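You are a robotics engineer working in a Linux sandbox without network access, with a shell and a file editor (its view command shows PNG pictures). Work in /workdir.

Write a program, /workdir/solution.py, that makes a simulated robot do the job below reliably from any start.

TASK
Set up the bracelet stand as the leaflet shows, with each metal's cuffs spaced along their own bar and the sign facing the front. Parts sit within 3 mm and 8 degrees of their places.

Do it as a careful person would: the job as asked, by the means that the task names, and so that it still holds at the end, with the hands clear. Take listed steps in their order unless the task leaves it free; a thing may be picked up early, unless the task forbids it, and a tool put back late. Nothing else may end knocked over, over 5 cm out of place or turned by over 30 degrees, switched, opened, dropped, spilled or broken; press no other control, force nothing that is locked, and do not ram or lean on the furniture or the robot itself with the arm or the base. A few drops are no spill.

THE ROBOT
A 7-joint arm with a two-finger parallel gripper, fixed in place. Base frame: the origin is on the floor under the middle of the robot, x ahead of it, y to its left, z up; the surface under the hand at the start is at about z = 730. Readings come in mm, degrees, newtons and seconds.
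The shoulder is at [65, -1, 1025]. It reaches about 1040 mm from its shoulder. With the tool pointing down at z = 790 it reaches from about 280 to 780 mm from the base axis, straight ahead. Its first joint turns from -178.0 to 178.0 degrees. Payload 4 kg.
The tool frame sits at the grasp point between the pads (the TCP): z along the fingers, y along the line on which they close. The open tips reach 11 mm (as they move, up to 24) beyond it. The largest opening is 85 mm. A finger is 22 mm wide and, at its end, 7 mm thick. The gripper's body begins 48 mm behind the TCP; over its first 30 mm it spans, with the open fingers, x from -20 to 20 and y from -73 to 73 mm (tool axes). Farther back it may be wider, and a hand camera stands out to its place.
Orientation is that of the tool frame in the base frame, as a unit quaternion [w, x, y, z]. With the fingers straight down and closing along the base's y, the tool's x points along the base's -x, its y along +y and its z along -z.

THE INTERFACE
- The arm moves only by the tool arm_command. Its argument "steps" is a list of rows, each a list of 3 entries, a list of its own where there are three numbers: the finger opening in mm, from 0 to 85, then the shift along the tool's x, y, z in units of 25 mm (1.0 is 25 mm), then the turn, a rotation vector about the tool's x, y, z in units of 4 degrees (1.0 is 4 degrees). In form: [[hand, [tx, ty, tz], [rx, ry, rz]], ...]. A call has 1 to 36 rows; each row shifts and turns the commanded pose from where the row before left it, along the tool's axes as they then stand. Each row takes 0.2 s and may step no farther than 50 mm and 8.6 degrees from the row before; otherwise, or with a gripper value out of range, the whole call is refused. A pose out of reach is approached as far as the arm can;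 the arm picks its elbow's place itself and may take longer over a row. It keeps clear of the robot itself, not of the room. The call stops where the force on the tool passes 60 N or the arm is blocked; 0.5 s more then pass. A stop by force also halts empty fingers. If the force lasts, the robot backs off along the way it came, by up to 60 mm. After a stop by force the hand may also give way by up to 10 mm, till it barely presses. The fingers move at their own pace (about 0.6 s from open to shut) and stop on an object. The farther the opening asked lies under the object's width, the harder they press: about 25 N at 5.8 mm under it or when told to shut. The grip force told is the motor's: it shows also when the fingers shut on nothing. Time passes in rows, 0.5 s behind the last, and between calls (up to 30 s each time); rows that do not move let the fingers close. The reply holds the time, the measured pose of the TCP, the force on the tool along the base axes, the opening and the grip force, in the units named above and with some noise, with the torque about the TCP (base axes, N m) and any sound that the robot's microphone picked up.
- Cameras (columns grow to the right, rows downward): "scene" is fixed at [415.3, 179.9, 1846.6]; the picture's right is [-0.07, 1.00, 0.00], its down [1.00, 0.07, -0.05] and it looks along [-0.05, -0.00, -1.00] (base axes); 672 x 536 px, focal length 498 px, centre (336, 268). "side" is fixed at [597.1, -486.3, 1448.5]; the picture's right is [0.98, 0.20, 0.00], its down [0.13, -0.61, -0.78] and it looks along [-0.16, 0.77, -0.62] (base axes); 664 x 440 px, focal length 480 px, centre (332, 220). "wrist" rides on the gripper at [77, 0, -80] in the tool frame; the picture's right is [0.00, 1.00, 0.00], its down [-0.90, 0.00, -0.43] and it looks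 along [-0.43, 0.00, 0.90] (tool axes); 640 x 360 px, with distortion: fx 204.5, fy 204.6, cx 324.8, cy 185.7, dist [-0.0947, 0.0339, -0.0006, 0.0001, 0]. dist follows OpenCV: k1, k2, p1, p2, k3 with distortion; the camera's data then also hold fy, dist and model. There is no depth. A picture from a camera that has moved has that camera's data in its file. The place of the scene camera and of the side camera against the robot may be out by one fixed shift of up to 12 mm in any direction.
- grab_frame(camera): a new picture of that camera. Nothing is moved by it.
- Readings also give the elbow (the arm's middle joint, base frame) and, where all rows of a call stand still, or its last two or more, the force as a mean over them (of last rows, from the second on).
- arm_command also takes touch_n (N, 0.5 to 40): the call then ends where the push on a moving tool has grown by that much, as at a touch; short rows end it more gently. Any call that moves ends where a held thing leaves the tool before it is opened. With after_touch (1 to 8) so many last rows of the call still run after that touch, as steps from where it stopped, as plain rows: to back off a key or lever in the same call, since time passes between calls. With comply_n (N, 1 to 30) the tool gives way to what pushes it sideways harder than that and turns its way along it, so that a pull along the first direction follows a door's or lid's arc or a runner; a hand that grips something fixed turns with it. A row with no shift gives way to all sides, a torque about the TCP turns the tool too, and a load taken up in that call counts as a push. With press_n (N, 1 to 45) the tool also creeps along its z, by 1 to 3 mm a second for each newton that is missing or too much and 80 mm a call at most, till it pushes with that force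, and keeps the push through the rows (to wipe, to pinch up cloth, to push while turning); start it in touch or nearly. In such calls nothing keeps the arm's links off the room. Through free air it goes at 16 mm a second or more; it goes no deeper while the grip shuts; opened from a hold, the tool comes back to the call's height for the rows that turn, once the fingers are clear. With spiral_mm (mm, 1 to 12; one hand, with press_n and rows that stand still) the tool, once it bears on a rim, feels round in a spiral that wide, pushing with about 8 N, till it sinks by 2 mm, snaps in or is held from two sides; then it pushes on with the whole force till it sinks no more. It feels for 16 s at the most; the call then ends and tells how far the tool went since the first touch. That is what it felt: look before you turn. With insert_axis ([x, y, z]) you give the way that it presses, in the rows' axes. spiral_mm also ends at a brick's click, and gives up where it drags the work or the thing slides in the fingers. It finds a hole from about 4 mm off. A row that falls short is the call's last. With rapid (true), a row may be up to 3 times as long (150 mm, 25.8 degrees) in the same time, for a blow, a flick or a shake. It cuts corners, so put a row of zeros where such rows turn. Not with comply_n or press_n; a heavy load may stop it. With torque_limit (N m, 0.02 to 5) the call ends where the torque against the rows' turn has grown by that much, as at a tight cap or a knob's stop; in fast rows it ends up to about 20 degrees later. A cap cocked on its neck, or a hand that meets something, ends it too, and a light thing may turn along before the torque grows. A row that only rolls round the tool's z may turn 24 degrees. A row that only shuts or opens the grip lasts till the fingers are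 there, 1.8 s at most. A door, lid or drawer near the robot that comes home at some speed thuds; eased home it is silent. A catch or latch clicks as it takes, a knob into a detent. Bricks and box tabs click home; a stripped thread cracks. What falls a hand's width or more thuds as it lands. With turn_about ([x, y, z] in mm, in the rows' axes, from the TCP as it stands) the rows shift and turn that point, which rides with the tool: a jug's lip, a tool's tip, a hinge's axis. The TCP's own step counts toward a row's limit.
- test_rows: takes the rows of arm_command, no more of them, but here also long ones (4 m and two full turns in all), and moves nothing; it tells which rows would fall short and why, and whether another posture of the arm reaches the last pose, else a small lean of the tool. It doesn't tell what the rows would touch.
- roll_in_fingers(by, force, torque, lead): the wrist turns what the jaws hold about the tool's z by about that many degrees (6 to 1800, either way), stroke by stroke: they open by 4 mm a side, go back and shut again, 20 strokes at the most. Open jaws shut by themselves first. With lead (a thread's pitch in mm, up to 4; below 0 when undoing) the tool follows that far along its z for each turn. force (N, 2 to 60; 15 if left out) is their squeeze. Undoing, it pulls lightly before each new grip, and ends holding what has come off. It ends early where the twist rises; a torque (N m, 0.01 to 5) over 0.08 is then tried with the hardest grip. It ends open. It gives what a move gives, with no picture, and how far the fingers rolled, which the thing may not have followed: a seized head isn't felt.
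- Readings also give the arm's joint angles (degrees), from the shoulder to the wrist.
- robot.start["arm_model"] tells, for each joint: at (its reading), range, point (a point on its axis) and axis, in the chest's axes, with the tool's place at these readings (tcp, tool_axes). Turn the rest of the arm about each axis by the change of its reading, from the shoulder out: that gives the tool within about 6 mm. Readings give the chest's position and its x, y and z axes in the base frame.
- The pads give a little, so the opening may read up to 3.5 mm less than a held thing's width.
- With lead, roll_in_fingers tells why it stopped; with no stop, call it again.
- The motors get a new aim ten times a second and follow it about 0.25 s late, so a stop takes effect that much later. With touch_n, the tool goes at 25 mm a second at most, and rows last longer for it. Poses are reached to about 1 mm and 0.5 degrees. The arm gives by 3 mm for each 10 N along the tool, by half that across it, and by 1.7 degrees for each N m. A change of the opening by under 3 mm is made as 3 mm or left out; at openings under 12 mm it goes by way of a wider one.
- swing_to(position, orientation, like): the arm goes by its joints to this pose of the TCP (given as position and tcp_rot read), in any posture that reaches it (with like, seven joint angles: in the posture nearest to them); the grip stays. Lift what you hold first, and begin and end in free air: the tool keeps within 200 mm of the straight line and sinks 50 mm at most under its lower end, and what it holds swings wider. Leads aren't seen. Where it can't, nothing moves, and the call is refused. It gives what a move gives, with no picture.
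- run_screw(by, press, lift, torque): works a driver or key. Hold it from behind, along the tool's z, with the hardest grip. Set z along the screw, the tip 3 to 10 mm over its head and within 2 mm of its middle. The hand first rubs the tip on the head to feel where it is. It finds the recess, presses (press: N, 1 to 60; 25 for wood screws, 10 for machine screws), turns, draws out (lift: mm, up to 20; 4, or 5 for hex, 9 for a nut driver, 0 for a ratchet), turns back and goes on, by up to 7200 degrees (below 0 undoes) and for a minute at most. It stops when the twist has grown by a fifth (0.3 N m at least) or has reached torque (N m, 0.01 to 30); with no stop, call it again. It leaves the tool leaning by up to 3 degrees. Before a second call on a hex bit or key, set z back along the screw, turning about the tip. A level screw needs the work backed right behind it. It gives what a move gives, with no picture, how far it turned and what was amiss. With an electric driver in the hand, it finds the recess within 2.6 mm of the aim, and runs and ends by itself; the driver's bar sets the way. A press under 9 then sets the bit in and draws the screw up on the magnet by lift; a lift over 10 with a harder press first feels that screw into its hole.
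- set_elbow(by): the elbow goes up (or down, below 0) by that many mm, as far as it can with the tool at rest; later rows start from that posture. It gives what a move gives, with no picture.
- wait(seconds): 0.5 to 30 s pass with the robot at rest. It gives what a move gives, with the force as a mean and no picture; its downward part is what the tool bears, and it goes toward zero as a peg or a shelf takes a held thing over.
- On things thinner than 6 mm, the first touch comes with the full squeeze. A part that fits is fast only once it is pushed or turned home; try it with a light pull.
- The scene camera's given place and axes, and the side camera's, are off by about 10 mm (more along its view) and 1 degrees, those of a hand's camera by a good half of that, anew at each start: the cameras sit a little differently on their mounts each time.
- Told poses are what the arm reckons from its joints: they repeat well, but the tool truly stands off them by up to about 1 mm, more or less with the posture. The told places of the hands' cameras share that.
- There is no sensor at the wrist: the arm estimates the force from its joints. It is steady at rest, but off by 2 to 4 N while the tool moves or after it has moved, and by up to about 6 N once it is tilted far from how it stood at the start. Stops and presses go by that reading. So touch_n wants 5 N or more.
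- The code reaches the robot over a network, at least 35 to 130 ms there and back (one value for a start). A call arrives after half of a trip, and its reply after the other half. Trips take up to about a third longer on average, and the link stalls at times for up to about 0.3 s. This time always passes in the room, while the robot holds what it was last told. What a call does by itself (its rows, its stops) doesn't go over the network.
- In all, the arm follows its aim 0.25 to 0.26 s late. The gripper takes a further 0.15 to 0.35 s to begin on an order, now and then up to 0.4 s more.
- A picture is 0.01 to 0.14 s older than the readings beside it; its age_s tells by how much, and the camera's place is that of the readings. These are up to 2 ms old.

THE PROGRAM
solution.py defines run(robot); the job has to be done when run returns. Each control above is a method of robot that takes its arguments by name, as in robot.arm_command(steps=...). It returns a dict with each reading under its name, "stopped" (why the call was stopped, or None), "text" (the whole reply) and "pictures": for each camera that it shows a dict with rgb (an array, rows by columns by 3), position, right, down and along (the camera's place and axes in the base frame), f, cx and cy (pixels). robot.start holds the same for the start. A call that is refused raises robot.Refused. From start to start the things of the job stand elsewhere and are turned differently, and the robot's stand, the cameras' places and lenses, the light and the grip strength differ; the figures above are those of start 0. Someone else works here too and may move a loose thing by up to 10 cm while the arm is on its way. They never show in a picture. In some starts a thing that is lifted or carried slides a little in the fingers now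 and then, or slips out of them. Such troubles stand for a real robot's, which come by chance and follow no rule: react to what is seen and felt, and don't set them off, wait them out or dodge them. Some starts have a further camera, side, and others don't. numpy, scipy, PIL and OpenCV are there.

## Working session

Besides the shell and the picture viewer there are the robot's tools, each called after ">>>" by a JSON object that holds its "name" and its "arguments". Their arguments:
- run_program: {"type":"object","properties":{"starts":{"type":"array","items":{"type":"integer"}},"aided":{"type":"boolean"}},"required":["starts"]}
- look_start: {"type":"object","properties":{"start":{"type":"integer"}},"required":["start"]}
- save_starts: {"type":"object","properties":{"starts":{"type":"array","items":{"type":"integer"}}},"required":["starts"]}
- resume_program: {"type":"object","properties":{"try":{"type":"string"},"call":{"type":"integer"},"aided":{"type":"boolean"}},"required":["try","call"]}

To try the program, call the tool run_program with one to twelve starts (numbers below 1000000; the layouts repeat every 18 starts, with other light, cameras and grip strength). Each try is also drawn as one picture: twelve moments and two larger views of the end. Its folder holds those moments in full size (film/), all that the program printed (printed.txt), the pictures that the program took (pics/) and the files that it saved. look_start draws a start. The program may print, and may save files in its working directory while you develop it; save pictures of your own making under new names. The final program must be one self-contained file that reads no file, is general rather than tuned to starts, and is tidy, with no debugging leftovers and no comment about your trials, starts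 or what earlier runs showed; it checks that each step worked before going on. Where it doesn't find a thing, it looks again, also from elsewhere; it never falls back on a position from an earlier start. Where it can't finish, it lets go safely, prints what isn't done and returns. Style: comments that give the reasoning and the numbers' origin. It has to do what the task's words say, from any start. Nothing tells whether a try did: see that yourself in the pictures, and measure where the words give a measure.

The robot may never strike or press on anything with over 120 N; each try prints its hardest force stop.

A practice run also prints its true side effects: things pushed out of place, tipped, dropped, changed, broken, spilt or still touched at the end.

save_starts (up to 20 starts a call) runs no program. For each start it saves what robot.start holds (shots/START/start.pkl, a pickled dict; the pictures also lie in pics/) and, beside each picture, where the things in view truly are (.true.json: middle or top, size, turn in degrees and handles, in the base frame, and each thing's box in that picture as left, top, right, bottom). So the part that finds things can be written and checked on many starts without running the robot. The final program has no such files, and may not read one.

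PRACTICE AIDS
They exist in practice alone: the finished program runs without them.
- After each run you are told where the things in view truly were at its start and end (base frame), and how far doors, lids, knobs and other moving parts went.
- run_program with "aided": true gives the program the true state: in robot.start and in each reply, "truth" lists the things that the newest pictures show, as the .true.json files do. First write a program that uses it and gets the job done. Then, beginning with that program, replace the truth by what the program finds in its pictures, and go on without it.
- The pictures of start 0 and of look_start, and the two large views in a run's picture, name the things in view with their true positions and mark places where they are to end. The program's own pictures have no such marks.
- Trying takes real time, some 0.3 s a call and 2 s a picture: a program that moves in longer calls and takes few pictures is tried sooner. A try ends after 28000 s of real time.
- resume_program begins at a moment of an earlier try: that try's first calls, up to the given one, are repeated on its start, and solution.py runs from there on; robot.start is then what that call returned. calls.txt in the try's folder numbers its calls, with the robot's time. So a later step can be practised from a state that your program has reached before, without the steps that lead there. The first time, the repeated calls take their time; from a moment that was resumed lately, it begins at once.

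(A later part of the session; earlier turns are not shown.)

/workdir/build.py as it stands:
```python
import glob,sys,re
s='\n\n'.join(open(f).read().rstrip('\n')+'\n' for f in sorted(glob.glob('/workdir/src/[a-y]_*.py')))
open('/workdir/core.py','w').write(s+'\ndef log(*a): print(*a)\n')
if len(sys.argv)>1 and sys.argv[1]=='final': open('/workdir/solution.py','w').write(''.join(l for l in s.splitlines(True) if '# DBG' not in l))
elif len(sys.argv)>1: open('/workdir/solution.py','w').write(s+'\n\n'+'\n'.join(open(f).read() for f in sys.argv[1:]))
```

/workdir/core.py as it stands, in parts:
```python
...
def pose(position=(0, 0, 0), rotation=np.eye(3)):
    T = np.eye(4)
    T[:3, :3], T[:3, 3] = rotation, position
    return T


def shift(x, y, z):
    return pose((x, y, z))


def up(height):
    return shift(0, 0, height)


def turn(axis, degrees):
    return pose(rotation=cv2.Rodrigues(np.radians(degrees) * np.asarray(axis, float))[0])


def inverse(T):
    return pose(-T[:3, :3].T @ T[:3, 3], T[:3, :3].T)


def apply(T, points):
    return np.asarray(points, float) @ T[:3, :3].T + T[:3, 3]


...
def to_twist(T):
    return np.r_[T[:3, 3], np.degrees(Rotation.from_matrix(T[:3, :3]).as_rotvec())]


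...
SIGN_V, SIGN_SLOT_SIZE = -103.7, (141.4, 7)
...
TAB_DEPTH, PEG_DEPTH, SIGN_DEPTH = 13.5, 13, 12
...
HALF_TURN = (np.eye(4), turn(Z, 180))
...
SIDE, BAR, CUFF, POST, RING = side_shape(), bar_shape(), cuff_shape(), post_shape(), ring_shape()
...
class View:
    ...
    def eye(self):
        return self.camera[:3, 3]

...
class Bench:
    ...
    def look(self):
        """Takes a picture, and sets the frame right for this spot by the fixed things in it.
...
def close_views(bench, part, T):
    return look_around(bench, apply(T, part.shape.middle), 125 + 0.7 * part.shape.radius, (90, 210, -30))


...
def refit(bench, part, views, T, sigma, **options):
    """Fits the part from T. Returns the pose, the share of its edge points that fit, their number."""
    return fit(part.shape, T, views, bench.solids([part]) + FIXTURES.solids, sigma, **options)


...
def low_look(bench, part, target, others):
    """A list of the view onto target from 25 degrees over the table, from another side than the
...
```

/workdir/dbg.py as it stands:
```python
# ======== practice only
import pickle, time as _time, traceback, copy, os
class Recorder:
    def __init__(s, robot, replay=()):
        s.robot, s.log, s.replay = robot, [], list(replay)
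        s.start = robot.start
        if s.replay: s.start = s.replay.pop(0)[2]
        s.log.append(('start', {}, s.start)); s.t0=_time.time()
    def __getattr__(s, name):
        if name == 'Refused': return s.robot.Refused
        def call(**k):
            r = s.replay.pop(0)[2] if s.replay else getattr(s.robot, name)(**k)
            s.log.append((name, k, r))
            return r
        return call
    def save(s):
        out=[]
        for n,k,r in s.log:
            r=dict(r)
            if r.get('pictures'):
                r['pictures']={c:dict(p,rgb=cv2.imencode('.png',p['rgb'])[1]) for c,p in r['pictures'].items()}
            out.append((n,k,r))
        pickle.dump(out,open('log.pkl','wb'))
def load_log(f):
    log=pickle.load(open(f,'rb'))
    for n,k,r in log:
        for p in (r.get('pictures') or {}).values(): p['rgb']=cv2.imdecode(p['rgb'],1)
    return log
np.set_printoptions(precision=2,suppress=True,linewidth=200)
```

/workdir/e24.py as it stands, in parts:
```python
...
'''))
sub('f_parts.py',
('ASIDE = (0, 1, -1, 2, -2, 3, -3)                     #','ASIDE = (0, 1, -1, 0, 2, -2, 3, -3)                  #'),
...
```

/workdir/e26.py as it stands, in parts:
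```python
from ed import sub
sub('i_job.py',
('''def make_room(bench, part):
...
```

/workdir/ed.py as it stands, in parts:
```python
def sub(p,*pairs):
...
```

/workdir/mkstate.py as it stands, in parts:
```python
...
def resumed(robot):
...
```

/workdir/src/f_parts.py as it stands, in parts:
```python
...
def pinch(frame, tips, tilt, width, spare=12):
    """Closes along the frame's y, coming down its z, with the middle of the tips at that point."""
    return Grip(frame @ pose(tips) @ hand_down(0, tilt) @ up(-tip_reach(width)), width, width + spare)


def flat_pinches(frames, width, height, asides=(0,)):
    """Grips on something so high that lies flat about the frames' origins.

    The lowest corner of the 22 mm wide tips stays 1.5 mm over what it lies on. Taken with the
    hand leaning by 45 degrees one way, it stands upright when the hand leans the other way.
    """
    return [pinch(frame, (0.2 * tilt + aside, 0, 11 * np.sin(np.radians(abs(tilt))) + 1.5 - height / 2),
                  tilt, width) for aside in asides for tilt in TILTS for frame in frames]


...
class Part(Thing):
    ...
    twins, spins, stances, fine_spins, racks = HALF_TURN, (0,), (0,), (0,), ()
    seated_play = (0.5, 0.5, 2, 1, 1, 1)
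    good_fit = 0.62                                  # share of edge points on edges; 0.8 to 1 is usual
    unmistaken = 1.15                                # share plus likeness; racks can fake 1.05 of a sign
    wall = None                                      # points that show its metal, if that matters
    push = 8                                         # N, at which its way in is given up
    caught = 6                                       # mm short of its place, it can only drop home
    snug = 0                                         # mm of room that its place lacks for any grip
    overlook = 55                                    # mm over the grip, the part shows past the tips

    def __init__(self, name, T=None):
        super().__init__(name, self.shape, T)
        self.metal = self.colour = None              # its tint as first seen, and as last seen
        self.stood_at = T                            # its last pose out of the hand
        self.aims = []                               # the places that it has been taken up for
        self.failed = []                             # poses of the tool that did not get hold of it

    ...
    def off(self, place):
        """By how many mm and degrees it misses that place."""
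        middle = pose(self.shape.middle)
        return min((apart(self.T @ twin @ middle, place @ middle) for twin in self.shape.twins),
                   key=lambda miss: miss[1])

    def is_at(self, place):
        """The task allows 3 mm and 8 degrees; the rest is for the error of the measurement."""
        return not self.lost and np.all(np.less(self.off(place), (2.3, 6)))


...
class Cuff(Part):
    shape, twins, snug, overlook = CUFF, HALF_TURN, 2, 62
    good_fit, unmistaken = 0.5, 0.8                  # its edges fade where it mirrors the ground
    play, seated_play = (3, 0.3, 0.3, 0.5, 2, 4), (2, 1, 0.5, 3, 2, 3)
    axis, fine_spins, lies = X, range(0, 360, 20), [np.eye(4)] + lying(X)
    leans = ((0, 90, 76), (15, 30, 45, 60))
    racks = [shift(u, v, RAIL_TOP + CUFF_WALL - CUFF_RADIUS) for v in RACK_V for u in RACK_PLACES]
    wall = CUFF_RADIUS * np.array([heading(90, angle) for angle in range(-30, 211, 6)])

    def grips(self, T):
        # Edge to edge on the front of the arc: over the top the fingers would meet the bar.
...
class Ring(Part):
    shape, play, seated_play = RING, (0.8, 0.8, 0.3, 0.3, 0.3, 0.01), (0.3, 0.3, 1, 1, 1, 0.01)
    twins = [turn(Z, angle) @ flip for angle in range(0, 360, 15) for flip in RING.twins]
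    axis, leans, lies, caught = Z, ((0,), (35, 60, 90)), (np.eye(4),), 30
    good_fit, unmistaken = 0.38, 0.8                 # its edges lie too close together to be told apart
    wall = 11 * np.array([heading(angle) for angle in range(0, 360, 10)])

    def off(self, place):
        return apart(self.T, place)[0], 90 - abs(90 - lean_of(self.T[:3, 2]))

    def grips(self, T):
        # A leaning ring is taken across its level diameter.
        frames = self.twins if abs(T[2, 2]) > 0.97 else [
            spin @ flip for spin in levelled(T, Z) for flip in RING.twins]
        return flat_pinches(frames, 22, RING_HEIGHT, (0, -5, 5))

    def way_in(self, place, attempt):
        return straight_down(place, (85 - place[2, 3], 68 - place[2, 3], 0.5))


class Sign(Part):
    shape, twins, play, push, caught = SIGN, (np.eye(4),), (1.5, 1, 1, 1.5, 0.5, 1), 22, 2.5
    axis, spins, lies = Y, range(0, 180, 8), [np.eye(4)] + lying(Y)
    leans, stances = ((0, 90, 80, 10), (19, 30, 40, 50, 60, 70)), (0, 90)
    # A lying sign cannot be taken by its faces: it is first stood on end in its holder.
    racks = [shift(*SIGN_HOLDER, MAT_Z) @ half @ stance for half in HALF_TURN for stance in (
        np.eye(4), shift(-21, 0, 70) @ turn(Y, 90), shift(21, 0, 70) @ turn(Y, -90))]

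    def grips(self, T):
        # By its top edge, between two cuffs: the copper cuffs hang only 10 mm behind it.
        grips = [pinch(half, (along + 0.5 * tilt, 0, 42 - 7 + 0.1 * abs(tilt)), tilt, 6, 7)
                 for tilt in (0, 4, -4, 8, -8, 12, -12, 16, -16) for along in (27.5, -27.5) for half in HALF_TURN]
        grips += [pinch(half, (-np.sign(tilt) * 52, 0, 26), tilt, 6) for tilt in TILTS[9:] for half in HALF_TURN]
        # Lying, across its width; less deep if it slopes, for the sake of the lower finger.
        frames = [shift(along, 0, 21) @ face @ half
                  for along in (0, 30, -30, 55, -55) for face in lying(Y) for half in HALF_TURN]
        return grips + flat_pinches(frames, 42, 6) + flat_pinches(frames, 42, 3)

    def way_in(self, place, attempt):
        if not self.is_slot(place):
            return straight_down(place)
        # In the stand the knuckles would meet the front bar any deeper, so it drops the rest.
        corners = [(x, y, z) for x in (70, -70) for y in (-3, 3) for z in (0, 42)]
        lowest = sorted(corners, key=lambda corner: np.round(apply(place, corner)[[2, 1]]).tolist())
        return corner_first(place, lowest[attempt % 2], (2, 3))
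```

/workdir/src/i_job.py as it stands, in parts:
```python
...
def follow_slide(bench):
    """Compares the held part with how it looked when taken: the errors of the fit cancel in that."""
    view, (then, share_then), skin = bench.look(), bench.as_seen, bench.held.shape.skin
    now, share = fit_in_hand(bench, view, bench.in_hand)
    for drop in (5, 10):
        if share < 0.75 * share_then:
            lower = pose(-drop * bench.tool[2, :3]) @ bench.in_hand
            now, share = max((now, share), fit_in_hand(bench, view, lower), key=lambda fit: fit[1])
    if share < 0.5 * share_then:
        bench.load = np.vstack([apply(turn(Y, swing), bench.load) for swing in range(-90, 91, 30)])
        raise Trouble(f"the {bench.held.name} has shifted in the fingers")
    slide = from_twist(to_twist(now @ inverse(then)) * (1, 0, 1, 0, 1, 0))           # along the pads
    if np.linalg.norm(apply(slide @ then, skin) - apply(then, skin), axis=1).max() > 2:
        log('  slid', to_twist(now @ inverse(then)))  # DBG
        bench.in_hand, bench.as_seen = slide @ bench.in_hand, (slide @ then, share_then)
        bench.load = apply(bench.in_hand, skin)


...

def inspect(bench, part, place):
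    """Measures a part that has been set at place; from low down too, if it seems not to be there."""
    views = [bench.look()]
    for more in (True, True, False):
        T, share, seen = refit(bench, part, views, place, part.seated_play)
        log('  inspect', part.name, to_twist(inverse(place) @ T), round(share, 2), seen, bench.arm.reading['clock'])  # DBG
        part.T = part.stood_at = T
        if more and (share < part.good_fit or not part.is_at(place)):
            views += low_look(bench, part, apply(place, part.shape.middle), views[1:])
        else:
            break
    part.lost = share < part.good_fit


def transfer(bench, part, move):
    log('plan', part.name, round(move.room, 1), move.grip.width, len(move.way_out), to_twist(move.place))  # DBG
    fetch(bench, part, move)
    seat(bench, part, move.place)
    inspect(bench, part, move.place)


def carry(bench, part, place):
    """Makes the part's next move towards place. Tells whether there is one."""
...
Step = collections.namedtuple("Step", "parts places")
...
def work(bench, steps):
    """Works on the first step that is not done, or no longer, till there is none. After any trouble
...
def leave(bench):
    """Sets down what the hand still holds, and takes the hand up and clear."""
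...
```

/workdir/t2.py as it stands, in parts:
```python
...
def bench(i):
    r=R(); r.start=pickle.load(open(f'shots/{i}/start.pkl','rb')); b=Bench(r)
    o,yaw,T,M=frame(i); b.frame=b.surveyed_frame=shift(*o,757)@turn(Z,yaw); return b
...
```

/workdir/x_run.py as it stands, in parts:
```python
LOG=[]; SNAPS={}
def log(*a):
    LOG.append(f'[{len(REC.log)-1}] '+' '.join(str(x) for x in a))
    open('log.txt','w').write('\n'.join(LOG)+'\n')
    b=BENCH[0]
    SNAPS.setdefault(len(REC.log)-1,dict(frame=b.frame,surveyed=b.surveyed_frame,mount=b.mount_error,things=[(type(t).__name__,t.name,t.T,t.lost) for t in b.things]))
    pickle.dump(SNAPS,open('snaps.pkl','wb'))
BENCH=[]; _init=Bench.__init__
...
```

```bash
cd /workdir && cat > e27.py <<'E'
from ed import sub
sub('i_job.py',
(('def inspect(bench, part, place):','def transfer('),
'''def inspect(bench, part, place):
    """Measures a part that has been set at place; from low down too, if it seems not to be there."""
    views, starts, middle = [bench.look()], [place], apply(place, part.shape.middle)
    if part.sticks:
        # From above alone, a part that rests on a rim with one end or both looks as if it were home.
        views += close_views(bench, part, place)
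        starts += [pose(middle + 6 * Z) @ turn(axis, 5) @ pose(-middle) @ place for axis in (X, -X, Y, -Y)]
        starts += [up(6) @ place, up(12) @ place]
    for more in (True, True, False):
        home, *stuck = (refit(bench, part, views, start, part.seated_play) for start in starts)
        T, share, _ = max([home] + [result for result in stuck if result[1] > home[1] + 0.05],
                          key=lambda result: result[1])
        log('  inspect', part.name, to_twist(inverse(place) @ T), round(share, 2), home[2], round(home[1], 2), np.array([s[1] for s in stuck]))  # DBG
        part.T = part.stood_at = T
        if more and (share < part.good_fit or not part.is_at(place)):
            views += low_look(bench, part, middle, views[1:])
        else:
            break
    part.lost = share < part.good_fit


'''),
('axis=1).max() > 2:','axis=1).max() > part.least_slide:'))
sub('f_parts.py',
('''    overlook = 55  ''','''    sticks = True                                    # whether it can stay up on its place's rim
    leeway = 3.5                                     # mm; slots hold a part home, or else 6 mm off or more
    least_slide = 2                                  # mm; less of a change in the hand may be the fit's error
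    overlook = 55  '''),
('''        """The task allows 3 mm and 8 degrees; the rest is for the error of the measurement."""
        return not self.lost and np.all(np.less(self.off(place), (2.3, 6)))''',
'''        """Of the 8 degrees that the task allows, 2 are left for the error of the measurement."""
        return not self.lost and np.all(np.less(self.off(place), (self.leeway, 6)))'''),
('''    shape, twins, snug, overlook = CUFF, HALF_TURN, 2, 62
''','''    shape, twins, snug, overlook, sticks = CUFF, HALF_TURN, 2, 62, False
    leeway = 2.3                                     # no slot guides it: the task's 3 mm, less a fit's error
'''),
('''    axis, leans, lies, caught = Z, ((0,), (35, 60, 90)), (np.eye(4),), 30''','''    axis, leans, lies, caught, sticks = Z, ((0,), (35, 60, 90)), (np.eye(4),), 30, False'''),
('''    # A lying sign cannot be taken''','''    least_slide = 8                                  # the camera has the held sign edge-on
    # A lying sign cannot be taken'''),
('''    The lowest corner of the 22 mm wide tips stays 1.5 mm over what it lies on. Taken with the
    hand leaning by 45 degrees one way, it stands upright when the hand leans the other way.
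    """
    return [pinch(frame, (0.2 * tilt + aside, 0, 11 * np.sin(np.radians(abs(tilt))) + 1.5 - height / 2),''',
'''    The 22 mm wide tips stay 1.5 mm over what it lies on; if they lean, their lowest corner, which
    then does all the holding, goes nearer. Taken with the hand leaning by 45 degrees one way, the
    thing stands upright when the hand leans the other way.
    """
    return [pinch(frame, (0.2 * tilt + aside, 0, 10 * np.sin(np.radians(abs(tilt))) + 1.5 - height / 2),'''))
E
python3 e27.py && python3 build.py && OMP_NUM_THREADS=1 python3 mkstate.py 026_start104 486 >/dev/null && cat > x_sign.py <<'E'
def run(robot):
    b=resumed(robot); BENCH[:]=[b]
    sign=[t for t in b.things if t.name=='sign'][0]; place=shift(0,SIGN_V,-SIGN_DEPTH)
    sign.aims=[place]
    inspect(b,sign,place)
    work(b,[Step([sign],[place])]); leave(b)
    print('\n'.join(LOG))
E
python3 build.py dbg.py x_state.py x_sign.py x_run.py
```

```text
(no output)
```

>>> {"name": "resume_program", "arguments": {"try": "026_start104", "call": 486}}

```text
start 104: the program ran to its end; ended at 958 s after 39 calls; force stops 0; side effects: display sign is still touched; picture: runs/027_start104/film.png
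truly, at the start (base frame, mm): stepped side middle [111.0, 654.0, 811.0], turned -45.0 degrees; stepped side middle [145.0, 620.0, 811.0], turned -45.0 degrees; velvet bar middle [175.0, 576.0, 751.0], turned 45.0 degrees; velvet bar middle [214.0, 537.0, 751.0], turned 45.0 degrees; velvet bar middle [252.0, 499.0, 751.0], turned 45.0 degrees; copper cuff middle [586.0, 122.0, 776.0], turned -45.0 degrees; copper cuff middle [482.0, 86.0, 776.0], turned -45.0 degrees; copper cuff middle [691.0, 159.0, 776.0], turned -45.0 degrees; brass cuff middle [549.0, 18.0, 776.0], turned -45.0 degrees; brass cuff middle [552.0, 156.0, 776.0], turned -45.0 degrees; brass cuff middle [657.0, 193.0, 776.0], turned -45.0 degrees; aluminium cuff middle [623.0, 227.0, 776.0], turned -45.0 degrees; aluminium cuff middle [620.0, 88.0, 776.0], turned -45.0 degrees; aluminium cuff middle [515.0, 52.0, 776.0], turned -45.0 degrees; shop sign middle [88.0, 433.0, 760.0], turned -45.0 degrees; ring post middle [641.0, 345.0, 767.0], turned 140.0 degrees
truly, at the end (base frame, mm): stepped side middle [258.0, 409.0, 816.0], turned -45.0 degrees; stepped side middle [399.0, 267.0, 816.0], turned -45.0 degrees; velvet bar middle [372.0, 382.0, 878.0], turned 135.0 degrees; velvet bar middle [329.0, 338.0, 848.0], turned 135.0 degrees; velvet bar middle [284.0, 295.0, 818.0], turned 135.0 degrees; copper cuff middle [284.0, 294.0, 805.0], turned -45.0 degrees; copper cuff middle [246.0, 333.0, 805.0], turned -44.0 degrees; copper cuff middle [323.0, 256.0, 805.0], turned -45.0 degrees; brass cuff middle [289.0, 377.0, 835.0], turned -44.0 degrees; brass cuff middle [330.0, 339.0, 835.0], turned -45.0 degrees; brass cuff middle [367.0, 299.0, 835.0], turned -45.0 degrees; aluminium cuff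 middle [410.0, 342.0, 865.0], turned -45.0 degrees; aluminium cuff middle [373.0, 382.0, 865.0], turned -44.0 degrees; aluminium cuff middle [334.0, 420.0, 865.0], turned -45.0 degrees; shop sign middle [255.0, 264.0, 828.0], turned -45.0 degrees; ring post middle [413.0, 196.0, 782.0], turned 135.0 degrees
Traceback (most recent call last):
  File "solution.py", line 2319, in run
    try: _run(REC)
         ~~~~^^^^^
  File "solution.py", line 2302, in run
    work(b,[Step([sign],[place])]); leave(b)
    ~~~~^^^^^^^^^^^^^^^^^^^^^^^^^^
  File "solution.py", line 2217, in work
    advance(bench, steps[undone[0]])
    ~~~~~~~^^^^^^^^^^^^^^^^^^^^^^^^^
  File "solution.py", line 2198, in advance
    if not any(act(bench, part, *details) for act, *details in means for part in spare):
           ~~~^^^^^^^^^^^^^^^^^^^^^^^^^^^^^^^^^^^^^^^^^^^^^^^^^^^^^^^^^^^^^^^^^^^^^^^^^
  File "solution.py", line 2198, in <genexpr>
    if not any(act(bench, part, *details) for act, *details in means for part in spare):
               ~~~^^^^^^^^^^^^^^^^^^^^^^^
  File "solution.py", line 2102, in carry
    transfer(bench, part, move)
    ~~~~~~~~^^^^^^^^^^^^^^^^^^^
  File "solution.py", line 2087, in transfer
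    fetch(bench, part, move)
    ~~~~~^^^^^^^^^^^^^^^^^^^
  File "solution.py", line 2013, in fetch
    follow_slide(bench)
    ~~~~~~~~~~~~^^^^^^^
  File "solution.py", line 1955, in follow_slide
    if np.linalg.norm(apply(slide @ then, skin) - apply(then, skin), axis=1).max() > part.least_slide:
                                                                                     ^^^^
NameError: name 'part' is not defined. Did you mean: 'Part'?
```

```bash
cd /workdir && grep -n "least_slide" src/*.py && wc -l src/*.py && cat build.py && python3 -c "import pyflakes; print('pyflakes')"
```

```text
src/f_parts.py:91:    least_slide = 2                                  # mm; less of a change in the hand may be the fit's error
src/f_parts.py:256:    least_slide = 8                                  # the camera has the held sign edge-on
src/i_job.py:30:    if np.linalg.norm(apply(slide @ then, skin) - apply(then, skin), axis=1).max() > part.least_slide:
   254 src/a_geometry.py
   184 src/b_kit.py
   299 src/c_vision.py
   126 src/d_arm.py
   227 src/e_bench.py
   277 src/f_parts.py
   327 src/g_survey.py
   219 src/h_plan.py
   327 src/i_job.py
  2240 total
import glob,sys,re
s='\n\n'.join(open(f).read().rstrip('\n')+'\n' for f in sorted(glob.glob('/workdir/src/[a-y]_*.py')))
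open('/workdir/core.py','w').write(s+'\ndef log(*a): print(*a)\n')
if len(sys.argv)>1 and sys.argv[1]=='final': open('/workdir/solution.py','w').write(''.join(l for l in s.splitlines(True) if '# DBG' not in l))
elif len(sys.argv)>1: open('/workdir/solution.py','w').write(s+'\n\n'+'\n'.join(open(f).read() for f in sys.argv[1:]))Traceback (most recent call last):
  File "<string>", line 1, in <module>
    import pyflakes; print('pyflakes')
    ^^^^^^^^^^^^^^^
ModuleNotFoundError: No module named 'pyflakes'
```

```bash
cd /workdir && cat src/i_job.py
```

```text
# ---------------------------------------------------------------- taking and setting a part

def fit_in_hand(bench, view, start):
    """The held part's pose in the tool as the view shows it, and how well it fits.

    Between the pads it can slide down, and swing if it is held beside its middle.
    """
    part, tool = bench.held, bench.tool
    at_pads = turn(Y, np.degrees(np.arctan2(-tool[2, 0], -tool[2, 2])))              # z points down
    lever = apply(inverse(at_pads) @ start, part.shape.middle)[0]
    T, share, seen = refit(bench, part, [view], tool @ start,
                           (0.2, 0.3, 3, 0.3, 3 if abs(lever) > 8 else 0.4, 0.3),
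                           axes=inverse(start) @ at_pads)
    log('  in hand', to_twist(inverse(tool) @ T @ inverse(bench.in_hand)), round(share, 2), seen, bench.arm.width)  # DBG
    return inverse(tool) @ T, share


def follow_slide(bench):
    """Compares the held part with how it looked when taken: the errors of the fit cancel in that."""
    view, (then, share_then), skin = bench.look(), bench.as_seen, bench.held.shape.skin
    now, share = fit_in_hand(bench, view, bench.in_hand)
    for drop in (5, 10):
        if share < 0.75 * share_then:
            lower = pose(-drop * bench.tool[2, :3]) @ bench.in_hand
            now, share = max((now, share), fit_in_hand(bench, view, lower), key=lambda fit: fit[1])
    if share < 0.5 * share_then:
        bench.load = np.vstack([apply(turn(Y, swing), bench.load) for swing in range(-90, 91, 30)])
        raise Trouble(f"the {bench.held.name} has shifted in the fingers")
    slide = from_twist(to_twist(now @ inverse(then)) * (1, 0, 1, 0, 1, 0))           # along the pads
    if np.linalg.norm(apply(slide @ then, skin) - apply(then, skin), axis=1).max() > part.least_slide:
        log('  slid', to_twist(now @ inverse(then)))  # DBG
        bench.in_hand, bench.as_seen = slide @ bench.in_hand, (slide @ then, share_then)
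        bench.load = apply(bench.in_hand, skin)


def let_go(bench):
    """Opens the fingers and draws them off."""
    part, tool = bench.held, bench.tool
    bench.arm.set_fingers(bench.grip.opening)
    part.T, bench.held = tool @ bench.in_hand, None
    part.stood_at = part.T
    bench.move([backed(tool, part.overlook)], 15)


def put_back(bench):
    """Frees the hand after a trouble: lowers the part the way it came, as far as it goes."""
    part, way = bench.held, bench.way_out[::-1]
    if min(apart(bench.tool, T)[0] for T in along_path(way, 3)) > 8:
        bench.travel(way[0])
    bench.move([T for T in way if T[2, 3] < bench.tool[2, 3] + 1] or way[-1:], 10, touch=8)
    let_go(bench)
    part.lost, part.failed = True, part.failed + [way[-1]]


def fetch(bench, part, move):
    """Takes the part and lifts it clear."""
    arm, grip = bench.arm, move.grip
    part.stood_at = part.T
    bench.travel(backed(part.T @ grip.T, part.overlook), grip.opening)
    T, share, _ = refit(bench, part, [bench.look()], part.T, part.slack())
    log(part.name, 'at', to_twist(T), 'moved', to_twist(inverse(part.T) @ T), round(share, 2))  # DBG
    if share < part.good_fit:
        part.lost = True
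        raise Trouble(f"the {part.name} is not where it was")
    way_out = [on @ inverse(part.T) @ T @ grip.T for on in [part.T] + move.way_out]
    part.T, part.aims, at = T, part.aims + [move.place], way_out[0]
    above = backed(at, part.overlook)
    touched = bench.move([above, backed(at, 8)], 12, touch=8) or bench.move([at], 5, touch=8)
    log('  down', touched, to_twist(inverse(at) @ bench.tool), arm.reading['ft_force'], arm.reading['joint angles'])  # DBG
    if touched and bench.tool[2, 3] > at[2, 3] + 2.5:
        bench.move([above], 12)
        part.lost, part.failed = True, part.failed + [at]
        raise Trouble(f"the fingers met something at the {part.name}")
    arm.set_fingers(0)
    # The pads centre the part between them; otherwise it stays where it was.
    beside = to_twist(inverse(bench.tool) @ at)
    bench.held, bench.grip, bench.way_out = part, grip, way_out
    bench.in_hand = shift(beside[0], 0, beside[2]) @ inverse(grip.T)
    bench.load = apply(bench.in_hand, part.shape.skin)
    bench.as_seen = fit_in_hand(bench, bench.view(bench.picture()), bench.in_hand)
    if not bench.fingers_hold(grip) or bench.as_seen[1] < 0.6 * part.good_fit:
        width = arm.width
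        let_go(bench)
        part.lost = True
        raise Trouble(f"the fingers, at {width:.0f} mm, do not hold the {part.name} as they should")
    if bench.move(way_out[1:], 12, touch=7):         # more would lift the mat's end
        raise Trouble(f"the {part.name} catches on something")
    follow_slide(bench)


def seat(bench, part, place):
    """Sets the held part in the place, trying a little differently where it meets a rim."""
    for attempt in range(len(ASIDE)):
        way = part.way_in(place, attempt)
        bench.travel(way[0] @ inverse(bench.in_hand))
        follow_slide(bench)
        tools = [T @ inverse(bench.in_hand) for T in way]
        touched = bench.move(tools[:2], 12, touch=8) or bench.move(tools[2:], 3, touch=part.push)
        short = bench.tool[2, 3] - tools[-1][2, 3]
        log('  seat', attempt, touched, (bench.tool - tools[-1])[:3, 3], bench.arm.reading['ft_force'], bench.arm.reading['joint angles'])  # DBG
        if short < part.caught:
            return let_go(bench)
        bench.move([up(tools[0][2, 3] - bench.tool[2, 3]) @ bench.tool], 10)
    raise Trouble(f"the {part.name} does not go into its place")


def nudge(bench, cuff, place):
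    """Shifts a cuff on its bar, if there is a grip for that: drawn off askew, it may lift the bar."""
    move = Planner(bench, cuff).move(cuff.T, place, [[up(2.5) @ cuff.T]])
    if move:
        place = min((place @ twin for twin in cuff.twins), key=lambda twin: apart(twin, cuff.T)[1])
        log('plan nudge', cuff.name, round(move.room, 1), move.grip.width, to_twist(place))  # DBG
        fetch(bench, cuff, move)
        bench.move([T @ inverse(bench.in_hand) for T in straight_down(place, (2.5, -0.7))], 2, touch=8)
        let_go(bench)
        inspect(bench, cuff, place)
    return bool(move)


def shove(bench, part):
    """Pushes a part that lies too hemmed in for any grip into the open. Tells whether it could try."""
    planner = Planner(bench, part)
    for beside, by in itertools.product((0, 0.7, -0.7), planner.slides()):
        path = planner.push(by, beside)
        if path:
            log('plan shove', part.name, by, to_twist(path[1]))  # DBG
            bench.travel(path[0])
            part.lost = True
            if bench.move(path[1:2], 10, touch=7) or bench.move(path[2:3], 5, touch=10):
                log('  shove touched', bench.tool[:3, 3] - path[1][:3, 3])  # DBG
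                path[3:] = [pose(-2 * unit(by)) @ bench.tool @ up(-back) for back in (0, 80)]
            else:
                part.T = part.stood_at = pose(by) @ part.T
            bench.move(path[3:], 12)
            return True
    return False


def inspect(bench, part, place):
    """Measures a part that has been set at place; from low down too, if it seems not to be there."""
    views, starts, middle = [bench.look()], [place], apply(place, part.shape.middle)
    if part.sticks:
        # From above alone, a part that rests on a rim with one end or both looks as if it were home.
        views += close_views(bench, part, place)
        starts += [pose(middle + 6 * Z) @ turn(axis, 5) @ pose(-middle) @ place for axis in (X, -X, Y, -Y)]
        starts += [up(6) @ place, up(12) @ place]
    for more in (True, True, False):
        home, *stuck = (refit(bench, part, views, start, part.seated_play) for start in starts)
        T, share, _ = max([home] + [result for result in stuck if result[1] > home[1] + 0.05],
                          key=lambda result: result[1])
        log('  inspect', part.name, to_twist(inverse(place) @ T), round(share, 2), home[2], round(home[1], 2), np.array([s[1] for s in stuck]))  # DBG
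        part.T = part.stood_at = T
        if more and (share < part.good_fit or not part.is_at(place)):
            views += low_look(bench, part, middle, views[1:])
        else:
            break
    part.lost = share < part.good_fit


def transfer(bench, part, move):
    log('plan', part.name, round(move.room, 1), move.grip.width, len(move.way_out), to_twist(move.place))  # DBG
    fetch(bench, part, move)
    seat(bench, part, move.place)
    inspect(bench, part, move.place)


def carry(bench, part, place):
    """Makes the part's next move towards place. Tells whether there is one."""
    if isinstance(part, Cuff) and part.off(place)[0] < 15 and nudge(bench, part, place):
        return True
    if isinstance(part, Post) and lean_of(part.T[:3, 2]) < 15:
        turn_of_peg(bench, part)
    if isinstance(part, Sign):
        read_sign(bench, part)
    move = Planner(bench, part).plan(place)
    if move:
        transfer(bench, part, move)
        # A cuff may go on swinging by a mm, so it is left with more to spare than other parts.
        if isinstance(part, Cuff) and part.is_at(place) and part.off(place)[0] > 1.8:
            nudge(bench, part, place)
    return bool(move)


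def make_room(bench, part, reach):
    """Sets aside the nearest part that is within reach of this one. Tells whether there was one."""
    def gap_to(other):
        return clearance(apply(part.T, part.shape.skin), other.solids(), reach)

    for other in sorted(bench.parts(), key=gap_to):
        bears_nothing = isinstance(other, Cuff) or not over(BOARD, *other.T[:2, 3])
        if other is not part and gap_to(other) < reach and bears_nothing:
            move = Planner(bench, other).away_from(apply(part.T, part.shape.middle))
            if move:
                leant_on_it = gap_to(other) < 3
                transfer(bench, other, move)
                part.lost = leant_on_it
                return True
    return False


# ---------------------------------------------------------------- the job

# One step of the leaflet: parts that are all alike, and their places in the order of filling.
Step = collections.namedtuple("Step", "parts places")


def note_metal(bench, part, views):
    part.metal = tint(bench, part, part.T, views) if part.colour is None else part.colour
    if part.metal is None:
        part.metal = tint(bench, part, part.T, low_look(bench, part, part.T[:3, 3], []))
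    if part.metal is None:
        raise Stuck(f"the metal of a {part.name} is not to be made out")


def survey(bench):
    """Finds the kit, and returns the leaflet's steps."""
    sides = [Side("side", shift(*place, MAT_Z + TAB_DEPTH)) for place in SIDE_HOLDERS]
    bars = [Bar("bar", shift(u, v, MAT_Z + BAR_RADIUS) @ turn(Z, 90)) for u, v in BAR_PLACES]
    cuffs = [Cuff("cuff", T) for T in Cuff.racks]
    sign, post, rings = Sign("sign", Sign.racks[0]), Post("post"), [Ring("ring"), Ring("ring")]
    leaflet = Thing("leaflet", LEAFLET, shift(50, 230, TABLE_Z))
    bench.things = [*sides, *bars, *cuffs, sign, leaflet, post, *rings]
    pictures = [find_stand(bench)] + tour(bench)
    share = bench.calibrate(pictures)
    if share < 0.7:                                  # over 0.9 is usual
        pictures += tour(bench, 40)
        if bench.calibrate(pictures) < 0.7:
            raise Stuck("the kit does not look as it should")
    log('survey', round(share, 2), to_twist(bench.frame), to_twist(bench.mount_error))  # DBG
    views = [bench.view(picture) for picture in pictures]
    find_leaflet(bench, leaflet, views)
    for part in (*sides, *bars, *cuffs, sign):
        part.T, share, _ = refit(bench, part, nearest(views, part.T[:3, 3], 4), part.T, part.play)
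        part.lost = share < part.good_fit
        if share < 0.7: log('  kit', part.name, to_twist(part.T), round(share, 2))  # DBG
    for part in bench.things:
        if part.T is None:                           # post and rings may stand anywhere
            search(bench, part, views, WORK_AREA, 42 if part is post else 12)
        elif part.lost:
            find(bench, part)
    find_all(bench)
    for part in (*cuffs, *rings):
        note_metal(bench, part, views)
    log('metals', [c.metal.round(2).tolist() for c in sorted(cuffs, key=lambda c: -c.metal[0]) + rings])  # DBG
    # Copper is the reddest of the metals and aluminium the least; brass is yellower than silver.
    cuffs.sort(key=lambda cuff: -cuff.metal[0])
    rings.sort(key=lambda ring: -ring.metal[1])
    steps = [Step(sides, [shift(u, 0, 0) for u in (SLOT_U, -SLOT_U)]),
             Step(bars, [shift(0, v, floor + BAR_END / 2) for v, floor in NOTCHES])]
    for k in (2, 1, 0):
        (v, floor), row = NOTCHES[k], sorted(cuffs[3 * k:3 * k + 3], key=lambda cuff: cuff.T[1, 3])
        hanging = floor + BAR_END / 2 + BAR_RADIUS + CUFF_WALL - CUFF_RADIUS
        steps.append(Step(row, [shift(u, v, hanging) for u in CUFF_PLACES]))
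        for cuff in row:
            cuff.name = CUFF_METALS[k] + " cuff"
    steps.append(Step([post], [shift(*HOLE, 0)]))
    for k, (ring, metal) in enumerate(zip(rings, ("brass", "silver"))):
        ring.name = metal + " ring"
        steps.append(Step([ring], [shift(*HOLE, FLANGE_TOP + (k + 0.5) * RING_HEIGHT)]))
    return steps + [Step([sign], [shift(0, SIGN_V, -SIGN_DEPTH)])]


def empty_places(step):
    return [place for place in step.places if not any(part.is_at(place) for part in step.parts)]


def advance(bench, step):
    """Brings one of the step's parts nearer to the first of its empty places."""
    place = empty_places(step)[0]
    spare = [part for part in step.parts if not any(part.is_at(other) for other in step.places)]
    spare.sort(key=lambda part: not part.aims)
    means = ((carry, place), (make_room, 6), (shove,), (make_room, 40))
    if not any(act(bench, part, *details) for act, *details in means for part in spare):
        raise Stuck(f"there is no room to grip the {spare[0].name}")


def work(bench, steps):
    """Works on the first step that is not done, or no longer, till there is none. After any trouble
    it frees the hand, looks again and goes on."""
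    tries = collections.Counter()
    for _ in range(150):
        try:
            if bench.held:
                put_back(bench)
            find_all(bench)
            undone = [k for k, step in enumerate(steps) if empty_places(step)]
            if not undone:
                return
            tries[undone[0]] += 1
            if tries[undone[0]] > 10 + 5 * len(steps[undone[0]].places):
                break
            advance(bench, steps[undone[0]])
        except Trouble as trouble:
            print(f"Trouble: {trouble}.")
            log('TROUBLE', trouble, bench.tool[:3, 3], bench.arm.reading['clock'])  # DBG
    raise Stuck("the troubles do not end")


def review(bench):
    """Looks over the finished stand for parts that have left their places since."""
    recheck(bench, look_around(bench, (30, 0, 60), 230, (10, 90, 170)))


def leave(bench):
    """Sets down what the hand still holds, and takes the hand up and clear."""
    for _ in range(2):
        try:
            if bench.held:
                put_back(bench)
        except Trouble:
            bench.way_out = [bench.tool, pose((*bench.tool[:2, 3], TABLE_Z + 25), bench.tool[:3, :3])][::-1]
    if bench.frame is not None and not bench.held:
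        bench.visit(near_views(bench, BOARD[0], 430, 90))


def run(robot):
    bench, steps = Bench(robot), []
    try:
        steps = survey(bench)
        work(bench, steps)
        review(bench)
        work(bench, steps)
    except (Stuck, robot.Refused) as reason:
        print(f"Stopped: {reason}.")
    leave(bench)
    missing = [step.parts[0].name for step in steps for _ in empty_places(step)] if steps else ["all parts"]
    print("Not in place: " + ", ".join(missing) + "." if missing else "The stand is set up.")
```

```bash
cd /workdir && sed -i 's/\.max() > part\.least_slide:/.max() > bench.held.least_slide:/' src/i_job.py && cat > names.py <<'EOF'
import symtable,builtins,sys,ast,re
f=sys.argv[1] if len(sys.argv)>1 else 'core.py'
src=open(f).read()
top=symtable.symtable(src,f,'exec')
g={s.get_name() for s in top.get_symbols() if s.is_assigned() or s.is_imported() or s.is_namespace()}
used=set()
def walk(t):
    for s in t.get_symbols():
        if s.is_referenced() and (s.is_global()):
            used.add(s.get_name())
            if s.get_name() not in g and not hasattr(builtins,s.get_name()): print('UNDEFINED',s.get_name(),'in',t.get_name(),t.get_lineno())
        if t.get_type()=='function' and s.is_local() and not s.is_referenced() and not s.get_name().startswith(('_','.')) and s.get_name()!='self':
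            # may be used by nested scopes
            def nested(t,n): return any((n in c.get_identifiers()) or nested(c,n) for c in t.get_children())
            if not nested(t,s.get_name()): print('unused local',s.get_name(),'in',t.get_name(),t.get_lineno())
    for c in t.get_children(): walk(c)
walk(top)
print('unused globals',sorted(g-used))
tree=ast.parse(src)
defs={n.name for c in ast.walk(tree) if isinstance(c,ast.ClassDef) for n in c.body if isinstance(n,ast.FunctionDef)}
attrs={n.attr for n in ast.walk(tree) if isinstance(n,ast.Attribute) and isinstance(n.ctx,ast.Load)}
print('unused methods',sorted(d for d in defs-attrs if not d.startswith('__')))
st={n.attr for n in ast.walk(tree) if isinstance(n,ast.Attribute) and isinstance(n.ctx,ast.Store)}
print('stored never loaded',sorted(st-attrs))
EOF
python3 build.py dbg.py x_state.py x_sign.py x_run.py && python3 names.py core.py; cat x_sign.py; cat x_run.py
```

```text
unused local spacing in along_path 78
unused local T in rest_of 84
unused local b in prism_edges 191
unused local centre in flat_edges 232
unused local size in flat_edges 232
unused local polarity in flat_edges 232
unused local spacing in flat_edges 232
unused local c in flat_edges 232
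unused local spacing in hand_skin 409
unused local image in genexpr 553
unused local axis in orientations 653
unused local spins in orientations 653
unused local stances in orientations 653
unused local but in solids 894
unused local frames in flat_pinches 1112
unused local width in flat_pinches 1112
unused local height in flat_pinches 1112
unused local axis in lying 1123
unused local place in straight_down 1146
unused local T in grips 1224
unused local site in grips 1224
unused local frames in grips 1247
unused local spin in grips 1271
unused local spins in grips 1308
unused local aside in grips 1308
unused local z in grips 1308
unused local width in grips 1308
unused local tilt in grips 1308
unused local attempt in way_in 1344
unused local T in grips 1357
unused local middle in confirm 1496
unused local others in turn_of_peg 1655
unused local others in stops 1837
unused local spot in away_from 1845
unused local foot in slides 1875
unused local v in survey 2140
unused local hanging in survey 2140
unused globals ['run']
unused methods []
stored never loaded []
def run(robot):
    b=resumed(robot); BENCH[:]=[b]
    sign=[t for t in b.things if t.name=='sign'][0]; place=shift(0,SIGN_V,-SIGN_DEPTH)
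    sign.aims=[place]
    inspect(b,sign,place)
    work(b,[Step([sign],[place])]); leave(b)
    print('\n'.join(LOG))
LOG=[]; SNAPS={}
def log(*a):
    LOG.append(f'[{len(REC.log)-1}] '+' '.join(str(x) for x in a))
    open('log.txt','w').write('\n'.join(LOG)+'\n')
    b=BENCH[0]
    SNAPS.setdefault(len(REC.log)-1,dict(frame=b.frame,surveyed=b.surveyed_frame,mount=b.mount_error,things=[(type(t).__name__,t.name,t.T,t.lost) for t in b.things]))
    pickle.dump(SNAPS,open('snaps.pkl','wb'))
BENCH=[]; _init=Bench.__init__
def _i(s,r): _init(s,r); BENCH[:]=[s]
Bench.__init__=_i
_run=run
def run(robot):
    global REC
    REC=Recorder(robot)
    try: _run(REC)
    except Exception: traceback.print_exc(file=__import__('sys').stdout)
    REC.save()
```

>>> {"name": "resume_program", "arguments": {"try": "026_start104", "call": 486}}

```text
start 104: the program ran to its end; ended at 991 s after 58 calls; force stops 0; side effects: none; picture: runs/028_start104/film.png
truly, at the start (base frame, mm): stepped side middle [111.0, 654.0, 811.0], turned -45.0 degrees; stepped side middle [145.0, 620.0, 811.0], turned -45.0 degrees; velvet bar middle [175.0, 576.0, 751.0], turned 45.0 degrees; velvet bar middle [214.0, 537.0, 751.0], turned 45.0 degrees; velvet bar middle [252.0, 499.0, 751.0], turned 45.0 degrees; copper cuff middle [586.0, 122.0, 776.0], turned -45.0 degrees; copper cuff middle [482.0, 86.0, 776.0], turned -45.0 degrees; copper cuff middle [691.0, 159.0, 776.0], turned -45.0 degrees; brass cuff middle [549.0, 18.0, 776.0], turned -45.0 degrees; brass cuff middle [552.0, 156.0, 776.0], turned -45.0 degrees; brass cuff middle [657.0, 193.0, 776.0], turned -45.0 degrees; aluminium cuff middle [623.0, 227.0, 776.0], turned -45.0 degrees; aluminium cuff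 middle [620.0, 88.0, 776.0], turned -45.0 degrees; aluminium cuff middle [515.0, 52.0, 776.0], turned -45.0 degrees; shop sign middle [88.0, 433.0, 760.0], turned -45.0 degrees; ring post middle [641.0, 345.0, 767.0], turned 140.0 degrees
truly, at the end (base frame, mm): stepped side middle [258.0, 409.0, 816.0], turned -45.0 degrees; stepped side middle [399.0, 267.0, 816.0], turned -45.0 degrees; velvet bar middle [372.0, 382.0, 878.0], turned 135.0 degrees; velvet bar middle [329.0, 338.0, 848.0], turned 135.0 degrees; velvet bar middle [284.0, 295.0, 818.0], turned 135.0 degrees; copper cuff middle [284.0, 294.0, 805.0], turned -45.0 degrees; copper cuff middle [246.0, 333.0, 805.0], turned -44.0 degrees; copper cuff middle [323.0, 256.0, 805.0], turned -45.0 degrees; brass cuff middle [289.0, 377.0, 835.0], turned -44.0 degrees; brass cuff middle [330.0, 339.0, 835.0], turned -45.0 degrees; brass cuff middle [367.0, 299.0, 835.0], turned -45.0 degrees; aluminium cuff middle [410.0, 342.0, 865.0], turned -45.0 degrees; aluminium cuff middle [373.0, 382.0, 865.0], turned -44.0 degrees; aluminium cuff middle [334.0, 420.0, 865.0], turned -45.0 degrees; shop sign middle [255.0, 264.0, 765.0], turned -45.0 degrees; ring post middle [413.0, 196.0, 782.0], turned 135.0 degrees
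[13]   inspect sign [ 1.96  0.47  6.41  0.65 -4.48 -0.03] 0.9 433 0.9 [0.86 0.85 0.5  0.93 0.89 0.53]
[17]   inspect sign [ 1.98  0.39  6.36  0.47 -4.57 -0.02] 0.91 509 0.91 [0.89 0.83 0.59 0.93 0.91 0.62]
[21]   inspect sign [ 2.02  0.4   6.46  0.56 -4.63 -0.04] 0.93 652 0.93 [0.9  0.88 0.65 0.94 0.92 0.68]
[29]   lettering 0.42 [0.010099999606609344, 0.03460000082850456]
[29]   lettering 0.25 None
[29] plan sign 4.5 6 1 [   0.  -103.7  -12.     0.     0.     0. ]
[33] sign at [   2.69 -103.06   -5.62    0.69   -5.66   -0.27] moved [ 0.28 -0.18 -0.2  -0.38 -0.07  0.03] 1.0
[35]   down False [-0.6  -0.28 -0.2   0.01  0.41 -0.02] [0.4, 3.0, 2.1] [74.8, 27.5, 26.0, 128.2, -12.4, 27.2, -85.8]
[37]   in hand [ 0.11  0.49 -0.75 -0.12  0.65 -0.01] 0.88 72 6.0
[39]   in hand [ 0.1   0.46 -0.87 -0.4   0.73  0.12] 0.8 82 6.0
[43]   in hand [ 0.06  0.52  0.29 -0.5   0.16  0.17] 0.82 80 6.0
[45]   seat 0 False [-0.17  0.43 -0.56] [0.2, 2.1, 0.6] [66.9, 27.2, 24.0, 128.3, -23.1, 28.4, -70.0]
[57]   inspect sign [ 0.23  0.52  0.48  0.41  0.16 -0.13] 0.99 380 0.99 [0.98 0.92 0.47 0.49 0.99 0.69]
```

```bash
cd /workdir && rm -rf src_v8 && cp -r src src_v8 && python3 build.py dbg.py x_run.py && df -h /workdir | tail -1 && du -sh runs
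```

```text
/dev/vda        252G  3.1G   79G   4% /
1.6G	runs
```

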